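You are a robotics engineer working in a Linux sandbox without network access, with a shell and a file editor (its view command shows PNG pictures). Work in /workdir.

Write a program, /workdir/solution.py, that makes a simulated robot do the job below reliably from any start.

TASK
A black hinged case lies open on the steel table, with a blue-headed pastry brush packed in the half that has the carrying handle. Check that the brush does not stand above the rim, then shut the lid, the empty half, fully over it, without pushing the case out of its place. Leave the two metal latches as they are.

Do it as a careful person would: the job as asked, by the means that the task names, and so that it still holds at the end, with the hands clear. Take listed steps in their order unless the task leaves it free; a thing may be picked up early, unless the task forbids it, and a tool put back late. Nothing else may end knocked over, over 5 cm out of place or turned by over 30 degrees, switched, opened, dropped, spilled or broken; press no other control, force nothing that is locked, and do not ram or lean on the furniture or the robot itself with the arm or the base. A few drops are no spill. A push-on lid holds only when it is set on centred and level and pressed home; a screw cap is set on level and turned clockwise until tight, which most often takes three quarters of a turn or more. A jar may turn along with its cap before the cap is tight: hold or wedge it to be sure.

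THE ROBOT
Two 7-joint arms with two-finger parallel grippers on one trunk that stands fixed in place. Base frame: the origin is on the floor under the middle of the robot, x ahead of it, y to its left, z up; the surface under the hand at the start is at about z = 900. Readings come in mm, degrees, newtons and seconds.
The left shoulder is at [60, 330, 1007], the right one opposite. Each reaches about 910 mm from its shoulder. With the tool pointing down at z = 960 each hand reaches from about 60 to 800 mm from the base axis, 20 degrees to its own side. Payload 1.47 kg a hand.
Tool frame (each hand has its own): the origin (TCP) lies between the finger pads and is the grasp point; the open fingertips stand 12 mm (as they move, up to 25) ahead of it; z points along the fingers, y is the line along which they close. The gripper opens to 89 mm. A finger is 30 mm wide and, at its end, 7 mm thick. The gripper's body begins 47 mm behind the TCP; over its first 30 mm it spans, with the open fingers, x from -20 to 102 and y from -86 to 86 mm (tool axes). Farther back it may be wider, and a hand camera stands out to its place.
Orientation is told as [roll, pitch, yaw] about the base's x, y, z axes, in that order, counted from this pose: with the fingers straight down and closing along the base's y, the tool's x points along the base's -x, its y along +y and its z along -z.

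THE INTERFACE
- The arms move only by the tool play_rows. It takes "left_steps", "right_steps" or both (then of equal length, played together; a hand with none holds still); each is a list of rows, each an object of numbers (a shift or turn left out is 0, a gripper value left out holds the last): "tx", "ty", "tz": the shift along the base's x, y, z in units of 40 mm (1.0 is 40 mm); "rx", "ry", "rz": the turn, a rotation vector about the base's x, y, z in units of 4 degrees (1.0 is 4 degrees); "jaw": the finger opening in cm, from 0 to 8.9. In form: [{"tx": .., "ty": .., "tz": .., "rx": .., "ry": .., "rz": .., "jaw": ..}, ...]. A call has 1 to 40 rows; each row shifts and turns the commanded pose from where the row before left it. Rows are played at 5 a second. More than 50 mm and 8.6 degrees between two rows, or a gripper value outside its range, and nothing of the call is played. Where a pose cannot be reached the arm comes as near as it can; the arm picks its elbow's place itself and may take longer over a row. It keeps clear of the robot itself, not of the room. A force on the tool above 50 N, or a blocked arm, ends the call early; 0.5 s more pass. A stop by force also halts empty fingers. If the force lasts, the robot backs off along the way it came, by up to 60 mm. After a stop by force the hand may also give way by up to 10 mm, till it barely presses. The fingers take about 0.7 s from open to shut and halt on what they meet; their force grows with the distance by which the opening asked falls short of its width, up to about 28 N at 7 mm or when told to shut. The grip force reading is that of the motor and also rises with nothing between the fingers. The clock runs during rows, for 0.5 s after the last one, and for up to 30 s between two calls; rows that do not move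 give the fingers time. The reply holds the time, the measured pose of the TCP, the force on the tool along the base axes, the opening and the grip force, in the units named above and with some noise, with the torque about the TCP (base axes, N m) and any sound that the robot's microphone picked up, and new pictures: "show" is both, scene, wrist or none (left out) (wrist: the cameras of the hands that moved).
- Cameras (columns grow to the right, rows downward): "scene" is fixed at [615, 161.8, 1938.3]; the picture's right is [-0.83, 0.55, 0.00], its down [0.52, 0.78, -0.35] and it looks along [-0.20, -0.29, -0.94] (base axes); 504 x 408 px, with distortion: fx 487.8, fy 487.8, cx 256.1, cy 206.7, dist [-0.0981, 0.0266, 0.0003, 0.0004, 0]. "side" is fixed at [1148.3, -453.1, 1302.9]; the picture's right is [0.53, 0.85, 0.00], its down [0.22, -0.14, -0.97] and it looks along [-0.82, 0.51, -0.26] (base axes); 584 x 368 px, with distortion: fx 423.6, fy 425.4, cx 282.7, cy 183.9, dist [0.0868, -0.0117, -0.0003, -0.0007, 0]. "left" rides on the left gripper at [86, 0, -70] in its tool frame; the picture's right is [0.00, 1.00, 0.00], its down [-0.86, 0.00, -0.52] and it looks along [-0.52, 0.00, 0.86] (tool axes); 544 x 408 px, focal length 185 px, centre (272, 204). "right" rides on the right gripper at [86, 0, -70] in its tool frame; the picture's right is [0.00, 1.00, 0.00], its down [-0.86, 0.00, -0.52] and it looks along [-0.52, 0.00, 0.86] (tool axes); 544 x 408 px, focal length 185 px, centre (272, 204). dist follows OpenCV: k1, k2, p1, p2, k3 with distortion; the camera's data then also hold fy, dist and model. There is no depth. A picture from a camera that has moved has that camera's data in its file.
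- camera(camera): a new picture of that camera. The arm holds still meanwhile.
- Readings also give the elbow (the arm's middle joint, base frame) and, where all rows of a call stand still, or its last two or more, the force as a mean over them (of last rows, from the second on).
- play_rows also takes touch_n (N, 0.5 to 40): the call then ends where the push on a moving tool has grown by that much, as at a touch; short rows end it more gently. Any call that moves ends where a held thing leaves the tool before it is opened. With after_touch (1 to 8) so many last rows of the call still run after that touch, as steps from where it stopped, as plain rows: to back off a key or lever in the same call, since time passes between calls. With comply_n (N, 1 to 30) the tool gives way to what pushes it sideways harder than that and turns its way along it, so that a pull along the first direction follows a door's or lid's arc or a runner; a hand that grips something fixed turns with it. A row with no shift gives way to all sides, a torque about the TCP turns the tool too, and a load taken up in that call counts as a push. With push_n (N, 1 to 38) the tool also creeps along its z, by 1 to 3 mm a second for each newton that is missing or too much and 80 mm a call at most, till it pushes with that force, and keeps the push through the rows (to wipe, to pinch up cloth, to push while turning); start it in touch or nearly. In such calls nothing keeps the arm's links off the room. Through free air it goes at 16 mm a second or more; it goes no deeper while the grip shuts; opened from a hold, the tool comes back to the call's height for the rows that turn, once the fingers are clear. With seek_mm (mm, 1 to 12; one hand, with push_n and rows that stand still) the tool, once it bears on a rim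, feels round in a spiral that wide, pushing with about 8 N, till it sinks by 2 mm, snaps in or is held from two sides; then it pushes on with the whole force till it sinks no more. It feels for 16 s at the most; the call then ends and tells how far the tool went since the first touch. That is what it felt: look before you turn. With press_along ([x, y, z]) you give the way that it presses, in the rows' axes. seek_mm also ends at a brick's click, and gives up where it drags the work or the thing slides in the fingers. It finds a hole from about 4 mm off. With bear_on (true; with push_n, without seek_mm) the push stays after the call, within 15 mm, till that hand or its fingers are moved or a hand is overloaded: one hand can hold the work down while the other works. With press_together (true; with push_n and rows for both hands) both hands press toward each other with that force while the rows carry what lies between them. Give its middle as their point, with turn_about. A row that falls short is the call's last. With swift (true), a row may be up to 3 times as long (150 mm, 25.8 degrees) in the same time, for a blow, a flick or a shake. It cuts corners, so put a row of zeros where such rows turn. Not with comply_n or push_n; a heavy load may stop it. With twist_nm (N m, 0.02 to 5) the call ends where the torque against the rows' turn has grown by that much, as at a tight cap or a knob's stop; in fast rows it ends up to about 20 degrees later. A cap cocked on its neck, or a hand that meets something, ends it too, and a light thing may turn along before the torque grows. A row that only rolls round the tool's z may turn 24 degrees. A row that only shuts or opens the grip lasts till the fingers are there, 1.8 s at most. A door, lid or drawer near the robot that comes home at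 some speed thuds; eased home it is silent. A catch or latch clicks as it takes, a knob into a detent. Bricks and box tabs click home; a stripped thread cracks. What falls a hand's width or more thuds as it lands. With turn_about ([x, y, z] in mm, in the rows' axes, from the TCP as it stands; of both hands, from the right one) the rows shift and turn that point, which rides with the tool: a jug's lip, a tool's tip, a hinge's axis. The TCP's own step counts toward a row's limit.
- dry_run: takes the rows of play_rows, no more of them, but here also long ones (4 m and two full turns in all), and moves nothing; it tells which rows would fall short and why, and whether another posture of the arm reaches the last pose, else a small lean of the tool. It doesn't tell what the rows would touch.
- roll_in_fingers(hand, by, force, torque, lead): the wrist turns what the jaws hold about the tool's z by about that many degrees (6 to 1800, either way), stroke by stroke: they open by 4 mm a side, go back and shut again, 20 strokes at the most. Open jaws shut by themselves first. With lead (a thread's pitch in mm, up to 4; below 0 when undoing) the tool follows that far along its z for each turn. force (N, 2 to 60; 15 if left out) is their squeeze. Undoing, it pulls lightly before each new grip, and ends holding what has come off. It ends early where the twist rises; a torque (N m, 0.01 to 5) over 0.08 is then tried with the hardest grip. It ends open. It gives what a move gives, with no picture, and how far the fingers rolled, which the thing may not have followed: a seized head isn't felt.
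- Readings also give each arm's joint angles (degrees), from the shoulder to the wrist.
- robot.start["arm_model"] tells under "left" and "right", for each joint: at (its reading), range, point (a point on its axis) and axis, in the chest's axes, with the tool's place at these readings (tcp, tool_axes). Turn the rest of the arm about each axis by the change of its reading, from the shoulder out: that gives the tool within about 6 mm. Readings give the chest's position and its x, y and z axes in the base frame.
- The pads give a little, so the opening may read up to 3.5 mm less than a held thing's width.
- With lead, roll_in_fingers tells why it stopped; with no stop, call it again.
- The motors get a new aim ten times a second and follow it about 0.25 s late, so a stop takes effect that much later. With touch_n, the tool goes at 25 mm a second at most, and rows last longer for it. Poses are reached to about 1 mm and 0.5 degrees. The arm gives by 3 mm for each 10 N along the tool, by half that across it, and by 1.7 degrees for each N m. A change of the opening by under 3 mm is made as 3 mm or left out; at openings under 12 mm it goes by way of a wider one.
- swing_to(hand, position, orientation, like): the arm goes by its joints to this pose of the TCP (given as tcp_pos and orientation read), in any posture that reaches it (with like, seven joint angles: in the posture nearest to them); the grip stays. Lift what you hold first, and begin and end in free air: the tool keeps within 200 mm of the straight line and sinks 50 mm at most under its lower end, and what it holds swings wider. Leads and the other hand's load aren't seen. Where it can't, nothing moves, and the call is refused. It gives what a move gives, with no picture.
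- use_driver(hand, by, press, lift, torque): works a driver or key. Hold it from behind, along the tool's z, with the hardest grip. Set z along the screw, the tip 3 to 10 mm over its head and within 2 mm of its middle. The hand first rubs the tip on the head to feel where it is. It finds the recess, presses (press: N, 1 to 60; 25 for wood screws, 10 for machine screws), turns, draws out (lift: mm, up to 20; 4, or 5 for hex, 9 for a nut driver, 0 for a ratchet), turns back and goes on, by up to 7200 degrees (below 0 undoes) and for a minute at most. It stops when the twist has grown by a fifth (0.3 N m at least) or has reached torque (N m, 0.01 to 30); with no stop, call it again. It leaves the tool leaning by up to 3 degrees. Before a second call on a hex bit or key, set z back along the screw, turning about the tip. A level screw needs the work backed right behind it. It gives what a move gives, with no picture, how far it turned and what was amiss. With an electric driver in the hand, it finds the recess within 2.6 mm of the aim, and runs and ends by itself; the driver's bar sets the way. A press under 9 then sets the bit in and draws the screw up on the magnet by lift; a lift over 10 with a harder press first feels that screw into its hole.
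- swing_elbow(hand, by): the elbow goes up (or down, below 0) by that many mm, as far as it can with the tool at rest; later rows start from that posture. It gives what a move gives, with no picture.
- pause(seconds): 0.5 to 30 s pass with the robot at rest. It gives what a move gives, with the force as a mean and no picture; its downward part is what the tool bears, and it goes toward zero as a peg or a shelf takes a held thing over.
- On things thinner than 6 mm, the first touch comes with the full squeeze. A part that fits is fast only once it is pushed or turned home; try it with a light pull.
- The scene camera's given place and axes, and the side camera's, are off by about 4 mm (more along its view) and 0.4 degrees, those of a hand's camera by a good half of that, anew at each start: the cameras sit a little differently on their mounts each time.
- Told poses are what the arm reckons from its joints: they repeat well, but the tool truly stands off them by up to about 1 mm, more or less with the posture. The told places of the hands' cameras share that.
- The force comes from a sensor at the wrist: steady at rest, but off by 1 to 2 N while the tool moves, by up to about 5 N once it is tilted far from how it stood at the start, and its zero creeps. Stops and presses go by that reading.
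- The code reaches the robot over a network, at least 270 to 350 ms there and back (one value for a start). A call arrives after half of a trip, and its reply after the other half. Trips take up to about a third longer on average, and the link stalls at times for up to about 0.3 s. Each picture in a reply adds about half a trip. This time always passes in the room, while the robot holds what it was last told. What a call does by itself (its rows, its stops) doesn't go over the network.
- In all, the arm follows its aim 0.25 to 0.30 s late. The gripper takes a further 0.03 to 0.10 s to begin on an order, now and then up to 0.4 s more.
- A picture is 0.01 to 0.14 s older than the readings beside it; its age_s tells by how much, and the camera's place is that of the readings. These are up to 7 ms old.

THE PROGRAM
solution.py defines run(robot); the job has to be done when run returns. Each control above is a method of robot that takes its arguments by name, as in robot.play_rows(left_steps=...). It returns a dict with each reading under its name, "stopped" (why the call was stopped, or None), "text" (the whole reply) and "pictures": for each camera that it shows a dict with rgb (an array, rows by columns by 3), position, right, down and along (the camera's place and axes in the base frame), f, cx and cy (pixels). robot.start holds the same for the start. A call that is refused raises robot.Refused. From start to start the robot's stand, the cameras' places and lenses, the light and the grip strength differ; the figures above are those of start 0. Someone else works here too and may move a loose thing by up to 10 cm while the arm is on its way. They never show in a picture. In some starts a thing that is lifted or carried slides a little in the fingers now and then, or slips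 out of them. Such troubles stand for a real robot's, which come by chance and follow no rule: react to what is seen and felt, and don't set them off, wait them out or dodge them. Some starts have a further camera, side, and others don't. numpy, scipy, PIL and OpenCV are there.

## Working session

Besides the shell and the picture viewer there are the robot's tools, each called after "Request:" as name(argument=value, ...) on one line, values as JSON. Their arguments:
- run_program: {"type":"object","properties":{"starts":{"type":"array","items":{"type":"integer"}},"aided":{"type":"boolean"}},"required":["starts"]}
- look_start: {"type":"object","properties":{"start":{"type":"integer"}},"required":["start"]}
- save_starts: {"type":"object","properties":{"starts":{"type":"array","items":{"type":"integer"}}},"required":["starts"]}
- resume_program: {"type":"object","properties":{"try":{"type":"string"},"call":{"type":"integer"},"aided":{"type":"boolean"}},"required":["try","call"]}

Start 0 reads:
t: 0.0
left_tcp_pos: [307.7, 88.3, 1284.6]
left_orientation: [0.0, -0.1, 0.0]
left_force: [0.0, 0.0, 0.0]
left_torque: [0.0, 0.0, 0.0]
left_opening: 88.8
left_grip_force: 0.0
left_joint angles: [34.1, -9.9, 8.1, 72.3, 1.5, 117.4, -137.2]
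left_elbow: [56.0, 323.0, 1305.1]
right_tcp_pos: [279.6, -157.0, 1307.1]
right_orientation: [0.0, 0.0, 0.0]
right_force: [0.0, 0.0, 0.0]
right_torque: [0.0, 0.0, 0.0]
right_opening: 88.8
right_grip_force: 0.0
right_joint angles: [47.5, -18.2, -5.7, 74.9, -2.1, 123.2, -139.1]
right_elbow: [36.0, -364.0, 1302.0]
chest position: [0.1, -0.0, 1007.1]
chest axes: [[1.0, 0.0004, 0.0], [-0.0004, 1.0, 0.0], [0.0, 0.0, 1.0]]
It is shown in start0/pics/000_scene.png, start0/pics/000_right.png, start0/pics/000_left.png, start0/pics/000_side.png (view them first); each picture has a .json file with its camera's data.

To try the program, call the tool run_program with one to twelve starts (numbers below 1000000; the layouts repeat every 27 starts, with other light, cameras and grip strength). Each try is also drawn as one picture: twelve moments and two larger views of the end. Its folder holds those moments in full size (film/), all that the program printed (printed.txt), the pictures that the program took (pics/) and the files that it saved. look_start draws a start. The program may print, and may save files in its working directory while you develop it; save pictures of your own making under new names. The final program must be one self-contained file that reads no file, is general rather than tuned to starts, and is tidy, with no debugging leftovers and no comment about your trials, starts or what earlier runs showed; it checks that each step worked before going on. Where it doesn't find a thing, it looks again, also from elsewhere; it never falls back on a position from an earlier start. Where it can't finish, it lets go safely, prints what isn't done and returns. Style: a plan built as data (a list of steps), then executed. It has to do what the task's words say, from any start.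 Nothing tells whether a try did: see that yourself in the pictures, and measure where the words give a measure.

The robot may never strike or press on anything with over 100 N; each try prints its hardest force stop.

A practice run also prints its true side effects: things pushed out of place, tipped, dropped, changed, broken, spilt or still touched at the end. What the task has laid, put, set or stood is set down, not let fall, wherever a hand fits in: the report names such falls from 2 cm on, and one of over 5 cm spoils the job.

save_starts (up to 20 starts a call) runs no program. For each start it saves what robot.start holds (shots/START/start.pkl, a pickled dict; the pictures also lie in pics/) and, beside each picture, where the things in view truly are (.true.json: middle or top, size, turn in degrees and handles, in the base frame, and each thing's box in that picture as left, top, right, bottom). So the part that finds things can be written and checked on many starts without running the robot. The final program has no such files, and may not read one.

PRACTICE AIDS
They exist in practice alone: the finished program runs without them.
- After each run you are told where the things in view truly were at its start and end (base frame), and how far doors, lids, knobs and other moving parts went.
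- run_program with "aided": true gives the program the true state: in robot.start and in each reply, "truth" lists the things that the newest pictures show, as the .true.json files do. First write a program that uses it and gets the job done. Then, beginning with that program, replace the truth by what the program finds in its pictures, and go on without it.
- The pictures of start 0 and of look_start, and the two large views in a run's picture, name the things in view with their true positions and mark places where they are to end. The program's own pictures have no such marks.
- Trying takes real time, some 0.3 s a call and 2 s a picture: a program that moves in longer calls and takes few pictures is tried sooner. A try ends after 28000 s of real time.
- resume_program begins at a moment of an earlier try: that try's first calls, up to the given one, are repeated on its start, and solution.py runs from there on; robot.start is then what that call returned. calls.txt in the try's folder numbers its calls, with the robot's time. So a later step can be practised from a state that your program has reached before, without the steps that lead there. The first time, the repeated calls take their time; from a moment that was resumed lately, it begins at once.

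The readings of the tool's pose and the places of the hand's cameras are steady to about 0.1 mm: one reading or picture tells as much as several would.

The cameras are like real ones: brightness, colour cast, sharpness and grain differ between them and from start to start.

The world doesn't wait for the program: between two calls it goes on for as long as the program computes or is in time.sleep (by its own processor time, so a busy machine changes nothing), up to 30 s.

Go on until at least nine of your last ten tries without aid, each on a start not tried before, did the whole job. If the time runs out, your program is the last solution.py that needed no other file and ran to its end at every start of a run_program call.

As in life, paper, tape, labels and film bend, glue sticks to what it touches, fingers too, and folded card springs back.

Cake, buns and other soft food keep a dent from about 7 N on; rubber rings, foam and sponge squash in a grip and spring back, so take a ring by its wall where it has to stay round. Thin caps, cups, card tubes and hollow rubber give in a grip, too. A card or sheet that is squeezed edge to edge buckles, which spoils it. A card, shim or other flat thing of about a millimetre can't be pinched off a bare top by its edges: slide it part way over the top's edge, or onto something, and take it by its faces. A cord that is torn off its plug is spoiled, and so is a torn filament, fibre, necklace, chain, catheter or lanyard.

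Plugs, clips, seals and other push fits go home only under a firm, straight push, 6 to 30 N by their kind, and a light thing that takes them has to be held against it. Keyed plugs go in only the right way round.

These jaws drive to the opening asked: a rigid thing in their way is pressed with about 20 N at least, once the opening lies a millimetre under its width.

```bash
cd /workdir; ls -laR . | head -50; cat start0/pics/*.json; nproc; free -g; python3 -V
```

```text
.:
total 16
drwxr-xr-x  4 agent agent 4096 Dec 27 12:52 .
drwxr-xr-x 22 root  root  4096 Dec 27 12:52 ..
drwxr-xr-x  2 agent agent 4096 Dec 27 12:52 pics
drwxr-xr-x  3 agent agent 4096 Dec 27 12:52 start0

./pics:
total 8
drwxr-xr-x 2 agent agent 4096 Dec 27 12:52 .
drwxr-xr-x 4 agent agent 4096 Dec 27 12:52 ..

./start0:
total 12
drwxr-xr-x 3 agent agent 4096 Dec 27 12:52 .
drwxr-xr-x 4 agent agent 4096 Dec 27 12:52 ..
drwxr-xr-x 2 agent agent 4096 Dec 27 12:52 pics

./start0/pics:
total 1180
drwxr-xr-x 2 agent agent   4096 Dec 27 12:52 .
drwxr-xr-x 3 agent agent   4096 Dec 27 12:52 ..
-rw-r--r-- 1 agent agent    193 Jan  1  1970 000_left.json
-rw-r--r-- 1 agent agent 283111 Jan  1  1970 000_left.png
-rw-r--r-- 1 agent agent    196 Jan  1  1970 000_right.json
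-rw-r--r-- 1 agent agent 253642 Jan  1  1970 000_right.png
-rw-r--r-- 1 agent agent    274 Jan  1  1970 000_scene.json
-rw-r--r-- 1 agent agent 314850 Jan  1  1970 000_scene.png
-rw-r--r-- 1 agent agent    277 Jan  1  1970 000_side.json
-rw-r--r-- 1 agent agent 327283 Jan  1  1970 000_side.png
{"position": [222.6, 88.7, 1355.5], "right": [-0.0008, 1.0, -0.0001], "down": [0.8549, 0.0008, 0.5188], "along": [0.5188, 0.0003, -0.8549], "f": 185.1, "cx": 272.0, "cy": 204.0, "age_s": 0.043}{"position": [194.3, -157.8, 1376.8], "right": [-0.0006, 1.0, -0.0008], "down": [0.8556, 0.0009, 0.5177], "along": [0.5177, -0.0004, -0.8556], "f": 185.1, "cx": 272.0, "cy": 204.0, "age_s": 0.044}{"position": [615.0, 161.8, 1938.3], "right": [-0.8326, 0.5539, 0.0], "down": [0.5182, 0.7789, -0.3533], "along": [-0.1957, -0.2941, -0.9355], "f": 487.8, "cx": 256.1, "cy": 206.7, "fy": 487.8, "dist": [-0.0981, 0.0266, 0.0003, 0.0004, 0], "model": "radial", "age_s": 0.052}{"position": [1148.3, -453.1, 1302.9], "right": [0.5328, 0.8462, 0.0], "down": [0.2214, -0.1394, -0.9652], "along": [-0.8168, 0.5142, -0.2616], "f": 423.6, "cx": 282.7, "cy": 183.9, "fy": 425.4, "dist": [0.0868, -0.0117, -0.0003, -0.0007, 0], "model": "radial", "age_s": 0.113}2
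               total        used        free      shared  buff/cache   available
Mem:               3           0           3           0           0           3
Swap:              0           0           0
Python 3.13.15
```

View /workdir/start0/pics/000_scene.png

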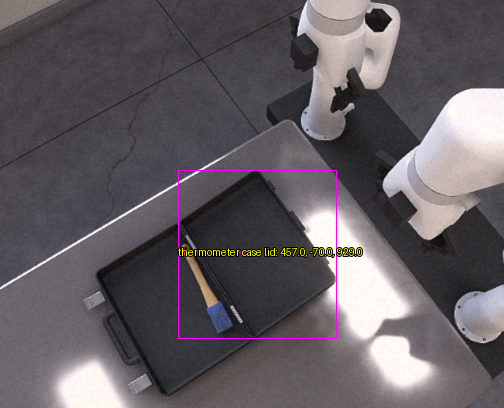

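View /workdir/start0/pics/000_side.png

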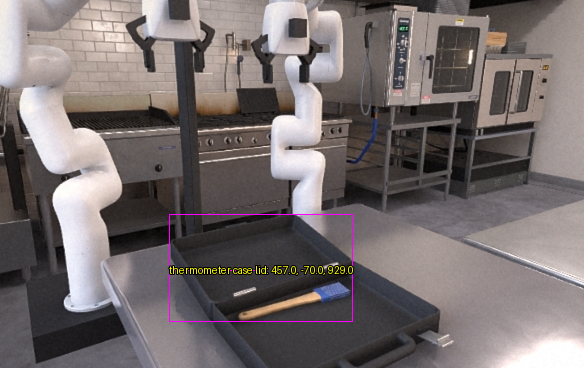

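View /workdir/start0/pics/000_left.png

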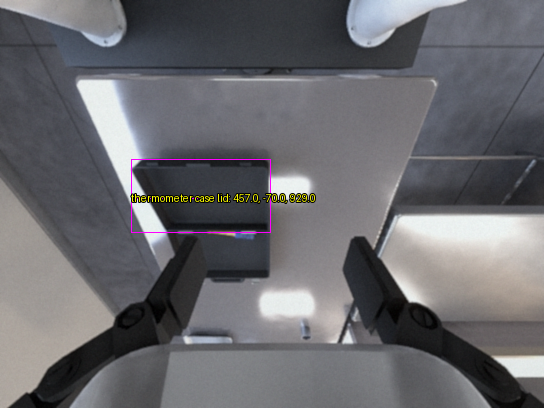

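View /workdir/start0/pics/000_right.png

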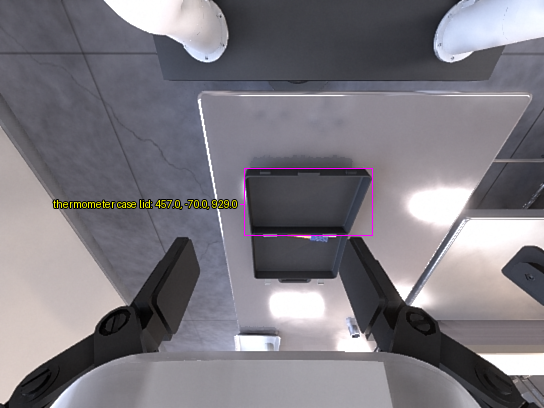

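Request:
save_starts(starts=[0,1,2,3,4,5,6,7,8,9,10,11,12,13,14,15,16,17,18,19])

```text
shots/0: start.pkl, pics/000_scene.true.json, pics/000_right.true.json, pics/000_left.true.json, pics/000_side.true.json
shots/1: start.pkl, pics/000_scene.true.json, pics/000_right.true.json, pics/000_left.true.json, pics/000_side.true.json
shots/2: start.pkl, pics/000_scene.true.json, pics/000_right.true.json, pics/000_left.true.json, pics/000_side.true.json
shots/3: start.pkl, pics/000_scene.true.json, pics/000_right.true.json, pics/000_left.true.json, pics/000_side.true.json
shots/4: start.pkl, pics/000_scene.true.json, pics/000_right.true.json, pics/000_left.true.json, pics/000_side.true.json
shots/5: start.pkl, pics/000_scene.true.json, pics/000_right.true.json, pics/000_left.true.json, pics/000_side.true.json
shots/6: start.pkl, pics/000_scene.true.json, pics/000_right.true.json, pics/000_left.true.json, pics/000_side.true.json
shots/7: start.pkl, pics/000_scene.true.json, pics/000_right.true.json, pics/000_left.true.json, pics/000_side.true.json
shots/8: start.pkl, pics/000_scene.true.json, pics/000_right.true.json, pics/000_left.true.json, pics/000_side.true.json
shots/9: start.pkl, pics/000_scene.true.json, pics/000_right.true.json, pics/000_left.true.json, pics/000_side.true.json
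shots/10: start.pkl, pics/000_scene.true.json, pics/000_right.true.json, pics/000_left.true.json, pics/000_side.true.json
shots/11: start.pkl, pics/000_scene.true.json, pics/000_right.true.json, pics/000_left.true.json, pics/000_side.true.json
shots/12: start.pkl, pics/000_scene.true.json, pics/000_right.true.json, pics/000_left.true.json, pics/000_side.true.json
shots/13: start.pkl, pics/000_scene.true.json, pics/000_right.true.json, pics/000_left.true.json, pics/000_side.true.json
shots/14: start.pkl, pics/000_scene.true.json, pics/000_right.true.json, pics/000_left.true.json, pics/000_side.true.json
shots/15: start.pkl, pics/000_scene.true.json, pics/000_right.true.json, pics/000_left.true.json, pics/000_side.true.json
shots/16: start.pkl, pics/000_scene.true.json, pics/000_right.true.json, pics/000_left.true.json, pics/000_side.true.json
shots/17: start.pkl, pics/000_scene.true.json, pics/000_right.true.json, pics/000_left.true.json, pics/000_side.true.json
shots/18: start.pkl, pics/000_scene.true.json, pics/000_right.true.json, pics/000_left.true.json, pics/000_side.true.json
shots/19: start.pkl, pics/000_scene.true.json, pics/000_right.true.json, pics/000_left.true.json, pics/000_side.true.json
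```

Request:
save_starts(starts=[20,21,22,23,24,25,26,27,28,29,30,31,32,33,34,35,36,37,38,39])

```text
shots/20: start.pkl, pics/000_scene.true.json, pics/000_right.true.json, pics/000_left.true.json, pics/000_side.true.json
shots/21: start.pkl, pics/000_scene.true.json, pics/000_right.true.json, pics/000_left.true.json, pics/000_side.true.json
shots/22: start.pkl, pics/000_scene.true.json, pics/000_right.true.json, pics/000_left.true.json, pics/000_side.true.json
shots/23: start.pkl, pics/000_scene.true.json, pics/000_right.true.json, pics/000_left.true.json, pics/000_side.true.json
shots/24: start.pkl, pics/000_scene.true.json, pics/000_right.true.json, pics/000_left.true.json, pics/000_side.true.json
shots/25: start.pkl, pics/000_scene.true.json, pics/000_right.true.json, pics/000_left.true.json, pics/000_side.true.json
shots/26: start.pkl, pics/000_scene.true.json, pics/000_right.true.json, pics/000_left.true.json, pics/000_side.true.json
shots/27: start.pkl, pics/000_scene.true.json, pics/000_right.true.json, pics/000_left.true.json, pics/000_side.true.json
shots/28: start.pkl, pics/000_scene.true.json, pics/000_right.true.json, pics/000_left.true.json, pics/000_side.true.json
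shots/29: start.pkl, pics/000_scene.true.json, pics/000_right.true.json, pics/000_left.true.json, pics/000_side.true.json
shots/30: start.pkl, pics/000_scene.true.json, pics/000_right.true.json, pics/000_left.true.json, pics/000_side.true.json
shots/31: start.pkl, pics/000_scene.true.json, pics/000_right.true.json, pics/000_left.true.json, pics/000_side.true.json
shots/32: start.pkl, pics/000_scene.true.json, pics/000_right.true.json, pics/000_left.true.json, pics/000_side.true.json
shots/33: start.pkl, pics/000_scene.true.json, pics/000_right.true.json, pics/000_left.true.json, pics/000_side.true.json
shots/34: start.pkl, pics/000_scene.true.json, pics/000_right.true.json, pics/000_left.true.json, pics/000_side.true.json
shots/35: start.pkl, pics/000_scene.true.json, pics/000_right.true.json, pics/000_left.true.json, pics/000_side.true.json
shots/36: start.pkl, pics/000_scene.true.json, pics/000_right.true.json, pics/000_left.true.json, pics/000_side.true.json
shots/37: start.pkl, pics/000_scene.true.json, pics/000_right.true.json, pics/000_left.true.json, pics/000_side.true.json
shots/38: start.pkl, pics/000_scene.true.json, pics/000_right.true.json, pics/000_left.true.json, pics/000_side.true.json
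shots/39: start.pkl, pics/000_scene.true.json, pics/000_right.true.json, pics/000_left.true.json, pics/000_side.true.json
```

```bash
cd /workdir; ls shots/0 shots/0/pics; for c in scene right left side; do cat shots/0/pics/000_$c.true.json; echo; done; python3 -c "
import pickle,pprint
d=pickle.load(open('shots/0/start.pkl','rb'))
for k,v in d.items():
    if k=='pictures':
        for c,p in v.items(): print(c,{a:(b if a!='rgb' else b.shape) for a,b in p.items()})
    else: print(k); pprint.pprint(v,width=200)
"; for i in $(seq 0 39); do echo -n "$i "; cat shots/$i/pics/000_scene.true.json | tr -d '\n '; echo; done
```

```text
shots/0:
pics
start.pkl

shots/0/pics:
000_left.json
000_left.png
000_left.true.json
000_right.json
000_right.png
000_right.true.json
000_scene.json
000_scene.png
000_scene.true.json
000_side.json
000_side.png
000_side.true.json
{"time_s": 0.0, "things": [{"name": "thermometer case lid", "centre": [457.0, -70.0, 929.0], "handles": [[350.0, -70.0, 976.0]], "moves": "turns", "axis": [0.0, -1.0, 0.0], "pivot": [565.0, -70.0, 943.0], "now": 170.0, "shut_open": [0.0, 170.0], "box": [178, 170, 336, 338]}]}
{"time_s": 0.0, "things": [{"name": "thermometer case lid", "centre": [457.0, -70.0, 929.0], "handles": [[350.0, -70.0, 976.0]], "moves": "turns", "axis": [0.0, -1.0, 0.0], "pivot": [565.0, -70.0, 943.0], "now": 170.0, "shut_open": [0.0, 170.0], "box": [244, 168, 372, 235]}]}
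{"time_s": 0.0, "things": [{"name": "thermometer case lid", "centre": [457.0, -70.0, 929.0], "handles": [[350.0, -70.0, 976.0]], "moves": "turns", "axis": [0.0, -1.0, 0.0], "pivot": [565.0, -70.0, 943.0], "now": 170.0, "shut_open": [0.0, 170.0], "box": [131, 159, 270, 232]}]}
{"time_s": 0.0, "things": [{"name": "thermometer case lid", "centre": [457.0, -70.0, 929.0], "handles": [[350.0, -70.0, 976.0]], "moves": "turns", "axis": [0.0, -1.0, 0.0], "pivot": [565.0, -70.0, 943.0], "now": 170.0, "shut_open": [0.0, 170.0], "box": [169, 214, 352, 321]}]}
stopped
None
text
('t: 0.0\n'
 'left_tcp_pos: [307.7, 88.3, 1284.6]\n'
 'left_orientation: [0.0, -0.1, 0.0]\n'
 'left_force: [0.0, 0.0, 0.0]\n'
 'left_torque: [0.0, 0.0, 0.0]\n'
 'left_opening: 88.8\n'
 'left_grip_force: 0.0\n'
 'left_joint angles: [34.1, -9.9, 8.1, 72.3, 1.5, 117.4, -137.2]\n'
 'left_elbow: [56.0, 323.0, 1305.1]\n'
 'right_tcp_pos: [279.6, -157.0, 1307.1]\n'
 'right_orientation: [0.0, 0.0, 0.0]\n'
 'right_force: [0.0, 0.0, 0.0]\n'
 'right_torque: [0.0, 0.0, 0.0]\n'
 'right_opening: 88.8\n'
 'right_grip_force: 0.0\n'
 'right_joint angles: [47.5, -18.2, -5.7, 74.9, -2.1, 123.2, -139.1]\n'
 'right_elbow: [36.0, -364.0, 1302.0]\n'
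 'chest position: [0.1, -0.0, 1007.1]\n'
 'chest axes: [[1.0, 0.0004, 0.0], [-0.0004, 1.0, 0.0], [0.0, 0.0, 1.0]]')
t
0.0
left_tcp_pos
[307.7, 88.3, 1284.6]
left_orientation
[0.0, -0.1, 0.0]
left_force
[0.0, 0.0, 0.0]
left_torque
[0.0, 0.0, 0.0]
left_opening
88.8
left_grip_force
0.0
left_joint angles
[34.1, -9.9, 8.1, 72.3, 1.5, 117.4, -137.2]
left_elbow
[56.0, 323.0, 1305.1]
right_tcp_pos
[279.6, -157.0, 1307.1]
right_orientation
[0.0, 0.0, 0.0]
right_force
[0.0, 0.0, 0.0]
right_torque
[0.0, 0.0, 0.0]
right_opening
88.8
right_grip_force
0.0
right_joint angles
[47.5, -18.2, -5.7, 74.9, -2.1, 123.2, -139.1]
right_elbow
[36.0, -364.0, 1302.0]
chest position
[0.1, -0.0, 1007.1]
chest axes
[[1.0, 0.0004, 0.0], [-0.0004, 1.0, 0.0], [0.0, 0.0, 1.0]]
scene {'position': array([ 615. ,  161.8, 1938.3]), 'right': array([-0.8326,  0.5539,  0.    ]), 'down': array([ 0.5182,  0.7789, -0.3533]), 'along': array([-0.1957, -0.2941, -0.9355]), 'f': 487.8, 'cx': 256.1, 'cy': 206.7, 'fy': 487.8, 'dist': array([-0.0981,  0.0266,  0.0003,  0.0004,  0.    ]), 'model': 'radial', 'age_s': 0.052, 'rgb': (408, 504, 3)}
right {'position': array([ 194.3, -157.8, 1376.8]), 'right': array([-6.e-04,  1.e+00, -8.e-04]), 'down': array([0.8556, 0.0009, 0.5177]), 'along': array([ 5.177e-01, -4.000e-04, -8.556e-01]), 'f': 185.1, 'cx': 272.0, 'cy': 204.0, 'age_s': 0.044, 'rgb': (408, 544, 3)}
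left {'position': array([ 222.6,   88.7, 1355.5]), 'right': array([-8.e-04,  1.e+00, -1.e-04]), 'down': array([8.549e-01, 8.000e-04, 5.188e-01]), 'along': array([ 5.188e-01,  3.000e-04, -8.549e-01]), 'f': 185.1, 'cx': 272.0, 'cy': 204.0, 'age_s': 0.043, 'rgb': (408, 544, 3)}
side {'position': array([1148.3, -453.1, 1302.9]), 'right': array([0.5328, 0.8462, 0.    ]), 'down': array([ 0.2214, -0.1394, -0.9652]), 'along': array([-0.8168,  0.5142, -0.2616]), 'f': 423.6, 'cx': 282.7, 'cy': 183.9, 'fy': 425.4, 'dist': array([ 0.0868, -0.0117, -0.0003, -0.0007,  0.    ]), 'model': 'radial', 'age_s': 0.113, 'rgb': (368, 584, 3)}
arm_model
{'left': {'at': [34.06, -9.92, 8.14, 72.34, 1.5, 117.45, -137.21],
          'axis': [[0.0, 0.0, -1.0], [0.5601, 0.8284, 0.0], [0.1427, -0.0965, -0.9851], [0.67, 0.742, 0.0244], [-0.6509, 0.6029, -0.4613], [0.6791, 0.734, 0.0012], [-0.0011, -0.0006, 1.0]],
          'point': [[60.0, 330.0, 0.0], [60.0, 330.0, 0.0], [18.2, 358.3, 288.6], [56.4, 323.4, 297.6], [251.7, 139.6, 524.3], [251.7, 139.6, 524.3], [307.6, 88.1, 427.3]],
          'range': [[-175.0, 175.0], [-116.0, 118.0], [-175.0, 175.0], [-3.0, 181.0], [-175.0, 175.0], [-95.0, 178.0], [-175.0, 175.0]],
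          'slides': [False, False, False, False, False, False, False],
          'tcp': [307.8, 88.2, 277.5],
          'tool_axes': [[-1.0, -0.0004, -0.0011], [-0.0004, 1.0, 0.0006], [0.0011, 0.0006, -1.0]]},
 'right': {'at': [47.54, -18.22, -5.74, 74.94, -2.14, 123.2, -139.1],
           'axis': [[0.0, 0.0, 1.0], [-0.7377, 0.6751, 0.0], [-0.211, -0.2306, 0.9499], [-0.6699, 0.7418, 0.0312], [0.6325, 0.5482, 0.5472], [-0.6549, 0.7557, 0.0], [-0.0002, -0.0002, -1.0]],
           'point': [[60.0, -330.0, 0.0], [60.0, -330.0, 0.0], [-1.8, -397.6, 278.3], [35.5, -364.5, 294.6], [222.0, -206.7, 546.9], [222.0, -206.7, 546.9], [279.4, -156.9, 449.9]],
           'range': [[-175.0, 175.0], [-116.0, 118.0], [-175.0, 175.0], [-3.0, 181.0], [-175.0, 175.0], [-95.0, 178.0], [-175.0, 175.0]],
           'slides': [False, False, False, False, False, False, False],
           'tcp': [279.4, -157.0, 300.1],
           'tool_axes': [[-1.0, -0.0002, 0.0003], [-0.0002, 1.0, -0.0002], [-0.0002, -0.0002, -1.0]]}}
0 {"time_s":0.0,"things":[{"name":"thermometercaselid","centre":[457.0,-70.0,929.0],"handles":[[350.0,-70.0,976.0]],"moves":"turns","axis":[0.0,-1.0,0.0],"pivot":[565.0,-70.0,943.0],"now":170.0,"shut_open":[0.0,170.0],"box":[178,170,336,338]}]}
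1 {"time_s":0.0,"things":[{"name":"thermometercaselid","centre":[456.0,-20.0,929.0],"handles":[[350.0,-20.0,976.0]],"moves":"turns","axis":[0.0,-1.0,0.0],"pivot":[565.0,-20.0,943.0],"now":170.0,"shut_open":[0.0,170.0],"box":[202,192,309,270]}]}
2 {"time_s":0.0,"things":[{"name":"thermometercaselid","centre":[456.0,30.0,929.0],"handles":[[350.0,30.0,976.0]],"moves":"turns","axis":[0.0,-1.0,0.0],"pivot":[565.0,30.0,943.0],"now":170.0,"shut_open":[0.0,170.0],"box":[176,157,342,327]},{"name":"pastrybrush","centre":[589.0,28.0,909.0],"size":[206.0,36.0,11.0],"yaw":84.0,"tilt":179,"foot_top_z":[902.0,916.0],"handles":[[586.0,-10.0,909.0]],"box":[183,241,247,326]}]}
3 {"time_s":0.0,"things":[{"name":"thermometercaselid","centre":[456.0,-70.0,929.0],"handles":[[350.0,-70.0,976.0]],"moves":"turns","axis":[0.0,-1.0,0.0],"pivot":[565.0,-70.0,943.0],"now":170.0,"shut_open":[0.0,170.0],"box":[197,192,308,274]},{"name":"pastrybrush","centre":[589.0,-72.0,909.0],"size":[206.0,36.0,11.0],"yaw":84.0,"tilt":179,"foot_top_z":[902.0,916.0],"handles":[[586.0,-110.0,909.0]],"box":[217,275,291,287]}]}
4 {"time_s":0.0,"things":[{"name":"thermometercaselid","centre":[456.0,-20.0,929.0],"handles":[[350.0,-20.0,976.0]],"moves":"turns","axis":[0.0,-1.0,0.0],"pivot":[565.0,-20.0,943.0],"now":170.0,"shut_open":[0.0,170.0],"box":[207,168,341,296]},{"name":"pastrybrush","centre":[589.0,-22.0,909.0],"size":[206.0,36.0,11.0],"yaw":84.0,"tilt":179,"foot_top_z":[902.0,916.0],"handles":[[586.0,-60.0,909.0]],"box":[215,242,275,300]}]}
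5 {"time_s":0.0,"things":[{"name":"thermometercaselid","centre":[456.0,30.0,929.0],"handles":[[350.0,30.0,976.0]],"moves":"turns","axis":[0.0,-1.0,0.0],"pivot":[565.0,30.0,943.0],"now":170.0,"shut_open":[0.0,170.0],"box":[173,165,336,334]}]}
6 {"time_s":0.0,"things":[{"name":"thermometercaselid","centre":[457.0,-70.0,929.0],"handles":[[350.0,-70.0,976.0]],"moves":"turns","axis":[0.0,-1.0,0.0],"pivot":[565.0,-70.0,943.0],"now":170.0,"shut_open":[0.0,170.0],"box":[195,186,301,264]},{"name":"pastrybrush","centre":[589.0,-72.0,909.0],"size":[206.0,36.0,11.0],"yaw":84.0,"tilt":179,"foot_top_z":[902.0,916.0],"handles":[[586.0,-110.0,909.0]],"box":[210,265,282,282]}]}
7 {"time_s":0.0,"things":[{"name":"thermometercaselid","centre":[456.0,-20.0,929.0],"handles":[[350.0,-20.0,976.0]],"moves":"turns","axis":[0.0,-1.0,0.0],"pivot":[565.0,-20.0,943.0],"now":170.0,"shut_open":[0.0,170.0],"box":[193,173,320,284]},{"name":"pastrybrush","centre":[589.0,-22.0,909.0],"size":[206.0,36.0,11.0],"yaw":84.0,"tilt":179,"foot_top_z":[902.0,916.0],"handles":[[586.0,-60.0,909.0]],"box":[204,252,272,295]}]}
8 {"time_s":0.0,"things":[{"name":"thermometercaselid","centre":[456.0,30.0,929.0],"handles":[[350.0,30.0,976.0]],"moves":"turns","axis":[0.0,-1.0,0.0],"pivot":[565.0,30.0,943.0],"now":170.0,"shut_open":[0.0,170.0],"box":[190,170,326,327]},{"name":"pastrybrush","centre":[589.0,28.0,909.0],"size":[206.0,36.0,11.0],"yaw":84.0,"tilt":179,"foot_top_z":[902.0,916.0],"handles":[[586.0,-10.0,909.0]],"box":[189,226,223,317]}]}
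9 {"time_s":0.0,"things":[{"name":"thermometercaselid","centre":[456.0,-70.0,929.0],"handles":[[350.0,-70.0,976.0]],"moves":"turns","axis":[0.0,-1.0,0.0],"pivot":[565.0,-70.0,943.0],"now":170.0,"shut_open":[0.0,170.0],"box":[204,180,325,280]}]}
10 {"time_s":0.0,"things":[{"name":"thermometercaselid","centre":[456.0,-20.0,929.0],"handles":[[350.0,-20.0,976.0]],"moves":"turns","axis":[0.0,-1.0,0.0],"pivot":[565.0,-20.0,943.0],"now":170.0,"shut_open":[0.0,170.0],"box":[199,188,315,280]}]}
11 {"time_s":0.0,"things":[{"name":"thermometercaselid","centre":[456.0,30.0,929.0],"handles":[[350.0,30.0,976.0]],"moves":"turns","axis":[0.0,-1.0,0.0],"pivot":[565.0,30.0,943.0],"now":170.0,"shut_open":[0.0,170.0],"box":[168,167,334,331]},{"name":"pastrybrush","centre":[589.0,28.0,909.0],"size":[206.0,36.0,11.0],"yaw":84.0,"tilt":179,"foot_top_z":[902.0,916.0],"handles":[[586.0,-10.0,909.0]],"box":[255,257,335,327]}]}
12 {"time_s":0.0,"things":[{"name":"thermometercaselid","centre":[456.0,-20.0,929.0],"handles":[[350.0,-20.0,976.0]],"moves":"turns","axis":[0.0,-1.0,0.0],"pivot":[565.0,-20.0,943.0],"now":170.0,"shut_open":[0.0,170.0],"box":[193,175,320,285]},{"name":"pastrybrush","centre":[589.0,-22.0,909.0],"size":[206.0,36.0,11.0],"yaw":84.0,"tilt":179,"foot_top_z":[902.0,916.0],"handles":[[586.0,-60.0,909.0]],"box":[204,254,272,298]}]}
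13 {"time_s":0.0,"things":[{"name":"thermometercaselid","centre":[456.0,30.0,929.0],"handles":[[350.0,30.0,976.0]],"moves":"turns","axis":[0.0,-1.0,0.0],"pivot":[565.0,30.0,943.0],"now":170.0,"shut_open":[0.0,170.0],"box":[195,162,321,270]},{"name":"pastrybrush","centre":[589.0,28.0,909.0],"size":[206.0,36.0,11.0],"yaw":84.0,"tilt":179,"foot_top_z":[902.0,916.0],"handles":[[586.0,-10.0,909.0]],"box":[237,245,310,272]},{"name":"thermometercase","centre":[685.0,30.0,923.0],"size":[47.0,300.0,250.0],"yaw":0.0,"tilt":90,"foot_top_z":[900.0,947.0],"handles":[[801.0,30.0,930.0]],"box":[221,232,349,342]}]}
14 {"time_s":0.0,"things":[{"name":"thermometercaselid","centre":[456.0,-20.0,929.0],"handles":[[350.0,-20.0,976.0]],"moves":"turns","axis":[0.0,-1.0,0.0],"pivot":[565.0,-20.0,943.0],"now":170.0,"shut_open":[0.0,170.0],"box":[207,189,322,280]}]}
15 {"time_s":0.0,"things":[{"name":"thermometercaselid","centre":[456.0,30.0,929.0],"handles":[[350.0,30.0,976.0]],"moves":"turns","axis":[0.0,-1.0,0.0],"pivot":[565.0,30.0,943.0],"now":170.0,"shut_open":[0.0,170.0],"box":[189,181,321,292]},{"name":"pastrybrush","centre":[589.0,28.0,909.0],"size":[206.0,36.0,11.0],"yaw":84.0,"tilt":179,"foot_top_z":[902.0,916.0],"handles":[[586.0,-10.0,909.0]],"box":[231,267,310,295]}]}
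16 {"time_s":0.0,"things":[{"name":"thermometercaselid","centre":[456.0,-20.0,929.0],"handles":[[350.0,-20.0,976.0]],"moves":"turns","axis":[0.0,-1.0,0.0],"pivot":[565.0,-20.0,943.0],"now":170.0,"shut_open":[0.0,170.0],"box":[187,184,325,341]},{"name":"pastrybrush","centre":[589.0,-22.0,909.0],"size":[206.0,36.0,11.0],"yaw":84.0,"tilt":179,"foot_top_z":[902.0,916.0],"handles":[[586.0,-60.0,909.0]],"box":[186,243,222,332]}]}
17 {"time_s":0.0,"things":[{"name":"thermometercaselid","centre":[456.0,30.0,929.0],"handles":[[350.0,30.0,976.0]],"moves":"turns","axis":[0.0,-1.0,0.0],"pivot":[565.0,30.0,943.0],"now":170.0,"shut_open":[0.0,170.0],"box":[178,165,342,333]},{"name":"pastrybrush","centre":[589.0,28.0,909.0],"size":[206.0,36.0,11.0],"yaw":84.0,"tilt":179,"foot_top_z":[902.0,916.0],"handles":[[586.0,-10.0,909.0]],"box":[183,248,246,334]},{"name":"thermometercase","centre":[685.0,30.0,923.0],"size":[47.0,300.0,250.0],"yaw":0.0,"tilt":90,"foot_top_z":[900.0,947.0],"handles":[[801.0,30.0,930.0]],"box":[99,228,267,404]}]}
18 {"time_s":0.0,"things":[{"name":"thermometercaselid","centre":[456.0,-20.0,929.0],"handles":[[350.0,-20.0,976.0]],"moves":"turns","axis":[0.0,-1.0,0.0],"pivot":[565.0,-20.0,943.0],"now":170.0,"shut_open":[0.0,170.0],"box":[192,163,327,285]}]}
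19 {"time_s":0.0,"things":[{"name":"thermometercaselid","centre":[456.0,30.0,929.0],"handles":[[350.0,30.0,976.0]],"moves":"turns","axis":[0.0,-1.0,0.0],"pivot":[565.0,30.0,943.0],"now":170.0,"shut_open":[0.0,170.0],"box":[179,169,322,302]},{"name":"pastrybrush","centre":[589.0,28.0,909.0],"size":[206.0,36.0,11.0],"yaw":84.0,"tilt":179,"foot_top_z":[902.0,916.0],"handles":[[586.0,-10.0,909.0]],"box":[240,255,317,301]}]}
20 {"time_s":0.0,"things":[{"name":"thermometercaselid","centre":[456.0,-20.0,929.0],"handles":[[350.0,-20.0,976.0]],"moves":"turns","axis":[0.0,-1.0,0.0],"pivot":[565.0,-20.0,943.0],"now":170.0,"shut_open":[0.0,170.0],"box":[198,176,321,280]},{"name":"pastrybrush","centre":[589.0,-22.0,909.0],"size":[206.0,36.0,11.0],"yaw":84.0,"tilt":179,"foot_top_z":[902.0,916.0],"handles":[[586.0,-60.0,909.0]],"box":[210,254,280,292]}]}
21 {"time_s":0.0,"things":[{"name":"thermometercaselid","centre":[456.0,30.0,929.0],"handles":[[350.0,30.0,976.0]],"moves":"turns","axis":[0.0,-1.0,0.0],"pivot":[565.0,30.0,943.0],"now":170.0,"shut_open":[0.0,170.0],"box":[190,184,306,278]}]}
22 {"time_s":0.0,"things":[{"name":"thermometercaselid","centre":[456.0,-20.0,929.0],"handles":[[350.0,-20.0,976.0]],"moves":"turns","axis":[0.0,-1.0,0.0],"pivot":[565.0,-20.0,943.0],"now":170.0,"shut_open":[0.0,170.0],"box":[195,138,344,281]},{"name":"pastrybrush","centre":[589.0,-22.0,909.0],"size":[206.0,36.0,11.0],"yaw":84.0,"tilt":179,"foot_top_z":[902.0,916.0],"handles":[[586.0,-60.0,909.0]],"box":[292,148,341,235]}]}
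23 {"time_s":0.0,"things":[{"name":"thermometercaselid","centre":[456.0,30.0,929.0],"handles":[[350.0,30.0,976.0]],"moves":"turns","axis":[0.0,-1.0,0.0],"pivot":[565.0,30.0,943.0],"now":170.0,"shut_open":[0.0,170.0],"box":[181,170,331,310]},{"name":"pastrybrush","centre":[589.0,28.0,909.0],"size":[206.0,36.0,11.0],"yaw":84.0,"tilt":179,"foot_top_z":[902.0,916.0],"handles":[[586.0,-10.0,909.0]],"box":[247,258,327,309]},{"name":"thermometercase","centre":[685.0,30.0,923.0],"size":[47.0,300.0,250.0],"yaw":0.0,"tilt":90,"foot_top_z":[900.0,947.0],"handles":[[801.0,30.0,930.0]],"box":[230,238,386,388]}]}
24 {"time_s":0.0,"things":[{"name":"thermometercaselid","centre":[456.0,-20.0,929.0],"handles":[[350.0,-20.0,976.0]],"moves":"turns","axis":[0.0,-1.0,0.0],"pivot":[565.0,-20.0,943.0],"now":170.0,"shut_open":[0.0,170.0],"box":[174,172,300,285]},{"name":"pastrybrush","centre":[589.0,-22.0,909.0],"size":[206.0,36.0,11.0],"yaw":84.0,"tilt":179,"foot_top_z":[902.0,916.0],"handles":[[586.0,-60.0,909.0]],"box":[223,249,293,284]}]}
25 {"time_s":0.0,"things":[{"name":"thermometercaselid","centre":[456.0,30.0,929.0],"handles":[[350.0,30.0,976.0]],"moves":"turns","axis":[0.0,-1.0,0.0],"pivot":[565.0,30.0,943.0],"now":170.0,"shut_open":[0.0,170.0],"box":[158,152,318,281]},{"name":"pastrybrush","centre":[589.0,28.0,909.0],"size":[206.0,36.0,11.0],"yaw":84.0,"tilt":179,"foot_top_z":[902.0,916.0],"handles":[[586.0,-10.0,909.0]],"box":[163,161,242,213]},{"name":"thermometercase","centre":[685.0,30.0,923.0],"size":[47.0,300.0,250.0],"yaw":0.0,"tilt":90,"foot_top_z":[900.0,947.0],"handles":[[801.0,30.0,930.0]],"box":[105,93,258,232]}]}
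26 {"time_s":0.0,"things":[{"name":"thermometercaselid","centre":[456.0,30.0,929.0],"handles":[[350.0,30.0,976.0]],"moves":"turns","axis":[0.0,-1.0,0.0],"pivot":[565.0,30.0,943.0],"now":170.0,"shut_open":[0.0,170.0],"box":[219,183,339,283]}]}
27 {"time_s":0.0,"things":[{"name":"thermometercaselid","centre":[457.0,-70.0,929.0],"handles":[[350.0,-70.0,976.0]],"moves":"turns","axis":[0.0,-1.0,0.0],"pivot":[565.0,-70.0,943.0],"now":170.0,"shut_open":[0.0,170.0],"box":[185,154,324,280]}]}
28 {"time_s":0.0,"things":[{"name":"thermometercaselid","centre":[456.0,-20.0,929.0],"handles":[[350.0,-20.0,976.0]],"moves":"turns","axis":[0.0,-1.0,0.0],"pivot":[565.0,-20.0,943.0],"now":170.0,"shut_open":[0.0,170.0],"box":[179,167,332,317]}]}
29 {"time_s":0.0,"things":[{"name":"thermometercaselid","centre":[456.0,30.0,929.0],"handles":[[350.0,30.0,976.0]],"moves":"turns","axis":[0.0,-1.0,0.0],"pivot":[565.0,30.0,943.0],"now":170.0,"shut_open":[0.0,170.0],"box":[208,186,312,263]},{"name":"pastrybrush","centre":[589.0,28.0,909.0],"size":[206.0,36.0,11.0],"yaw":84.0,"tilt":179,"foot_top_z":[902.0,916.0],"handles":[[586.0,-10.0,909.0]],"box":[223,265,294,280]}]}
30 {"time_s":0.0,"things":[{"name":"thermometercaselid","centre":[457.0,-70.0,929.0],"handles":[[350.0,-70.0,976.0]],"moves":"turns","axis":[0.0,-1.0,0.0],"pivot":[565.0,-70.0,943.0],"now":170.0,"shut_open":[0.0,170.0],"box":[210,163,313,298]},{"name":"pastrybrush","centre":[589.0,-72.0,909.0],"size":[206.0,36.0,11.0],"yaw":84.0,"tilt":179,"foot_top_z":[902.0,916.0],"handles":[[586.0,-110.0,909.0]],"box":[303,197,329,282]}]}
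31 {"time_s":0.0,"things":[{"name":"thermometercaselid","centre":[456.0,-20.0,929.0],"handles":[[350.0,-20.0,976.0]],"moves":"turns","axis":[0.0,-1.0,0.0],"pivot":[565.0,-20.0,943.0],"now":170.0,"shut_open":[0.0,170.0],"box":[185,175,308,279]},{"name":"pastrybrush","centre":[589.0,-22.0,909.0],"size":[206.0,36.0,11.0],"yaw":84.0,"tilt":179,"foot_top_z":[902.0,916.0],"handles":[[586.0,-60.0,909.0]],"box":[223,257,297,282]}]}
32 {"time_s":0.0,"things":[{"name":"thermometercaselid","centre":[456.0,30.0,929.0],"handles":[[350.0,30.0,976.0]],"moves":"turns","axis":[0.0,-1.0,0.0],"pivot":[565.0,30.0,943.0],"now":170.0,"shut_open":[0.0,170.0],"box":[175,161,329,308]}]}
33 {"time_s":0.0,"things":[{"name":"thermometercaselid","centre":[457.0,-70.0,929.0],"handles":[[350.0,-70.0,976.0]],"moves":"turns","axis":[0.0,-1.0,0.0],"pivot":[565.0,-70.0,943.0],"now":170.0,"shut_open":[0.0,170.0],"box":[165,175,321,330]}]}
34 {"time_s":0.0,"things":[{"name":"thermometercaselid","centre":[456.0,-20.0,929.0],"handles":[[350.0,-20.0,976.0]],"moves":"turns","axis":[0.0,-1.0,0.0],"pivot":[565.0,-20.0,943.0],"now":170.0,"shut_open":[0.0,170.0],"box":[199,147,337,259]},{"name":"pastrybrush","centre":[589.0,-22.0,909.0],"size":[206.0,36.0,11.0],"yaw":84.0,"tilt":179,"foot_top_z":[902.0,916.0],"handles":[[586.0,-60.0,909.0]],"box":[259,142,326,194]},{"name":"thermometercase","centre":[685.0,-20.0,923.0],"size":[47.0,300.0,250.0],"yaw":0.0,"tilt":90,"foot_top_z":[900.0,947.0],"handles":[[801.0,-20.0,930.0]],"box":[241,84,374,204]}]}
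35 {"time_s":0.0,"things":[{"name":"thermometercaselid","centre":[456.0,30.0,929.0],"handles":[[350.0,30.0,976.0]],"moves":"turns","axis":[0.0,-1.0,0.0],"pivot":[565.0,30.0,943.0],"now":170.0,"shut_open":[0.0,170.0],"box":[195,175,325,294]},{"name":"pastrybrush","centre":[589.0,28.0,909.0],"size":[206.0,36.0,11.0],"yaw":84.0,"tilt":179,"foot_top_z":[902.0,916.0],"handles":[[586.0,-10.0,909.0]],"box":[204,251,268,302]}]}
36 {"time_s":0.0,"things":[{"name":"thermometercaselid","centre":[456.0,-70.0,929.0],"handles":[[350.0,-70.0,976.0]],"moves":"turns","axis":[0.0,-1.0,0.0],"pivot":[565.0,-70.0,943.0],"now":170.0,"shut_open":[0.0,170.0],"box":[201,188,310,271]}]}
37 {"time_s":0.0,"things":[{"name":"thermometercaselid","centre":[456.0,-20.0,929.0],"handles":[[350.0,-20.0,976.0]],"moves":"turns","axis":[0.0,-1.0,0.0],"pivot":[565.0,-20.0,943.0],"now":170.0,"shut_open":[0.0,170.0],"box":[186,177,314,287]},{"name":"pastrybrush","centre":[589.0,-22.0,909.0],"size":[206.0,36.0,11.0],"yaw":84.0,"tilt":179,"foot_top_z":[902.0,916.0],"handles":[[586.0,-60.0,909.0]],"box":[229,261,304,290]}]}
38 {"time_s":0.0,"things":[{"name":"thermometercaselid","centre":[456.0,30.0,929.0],"handles":[[350.0,30.0,976.0]],"moves":"turns","axis":[0.0,-1.0,0.0],"pivot":[565.0,30.0,943.0],"now":170.0,"shut_open":[0.0,170.0],"box":[185,169,348,342]},{"name":"pastrybrush","centre":[589.0,28.0,909.0],"size":[206.0,36.0,11.0],"yaw":84.0,"tilt":179,"foot_top_z":[902.0,916.0],"handles":[[586.0,-10.0,909.0]],"box":[188,244,240,337]}]}
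39 {"time_s":0.0,"things":[{"name":"thermometercaselid","centre":[456.0,-20.0,929.0],"handles":[[350.0,-20.0,976.0]],"moves":"turns","axis":[0.0,-1.0,0.0],"pivot":[565.0,-20.0,943.0],"now":170.0,"shut_open":[0.0,170.0],"box":[194,180,322,288]},{"name":"pastrybrush","centre":[589.0,-22.0,909.0],"size":[206.0,36.0,11.0],"yaw":84.0,"tilt":179,"foot_top_z":[902.0,916.0],"handles":[[586.0,-60.0,909.0]],"box":[206,259,277,300]}]}
```

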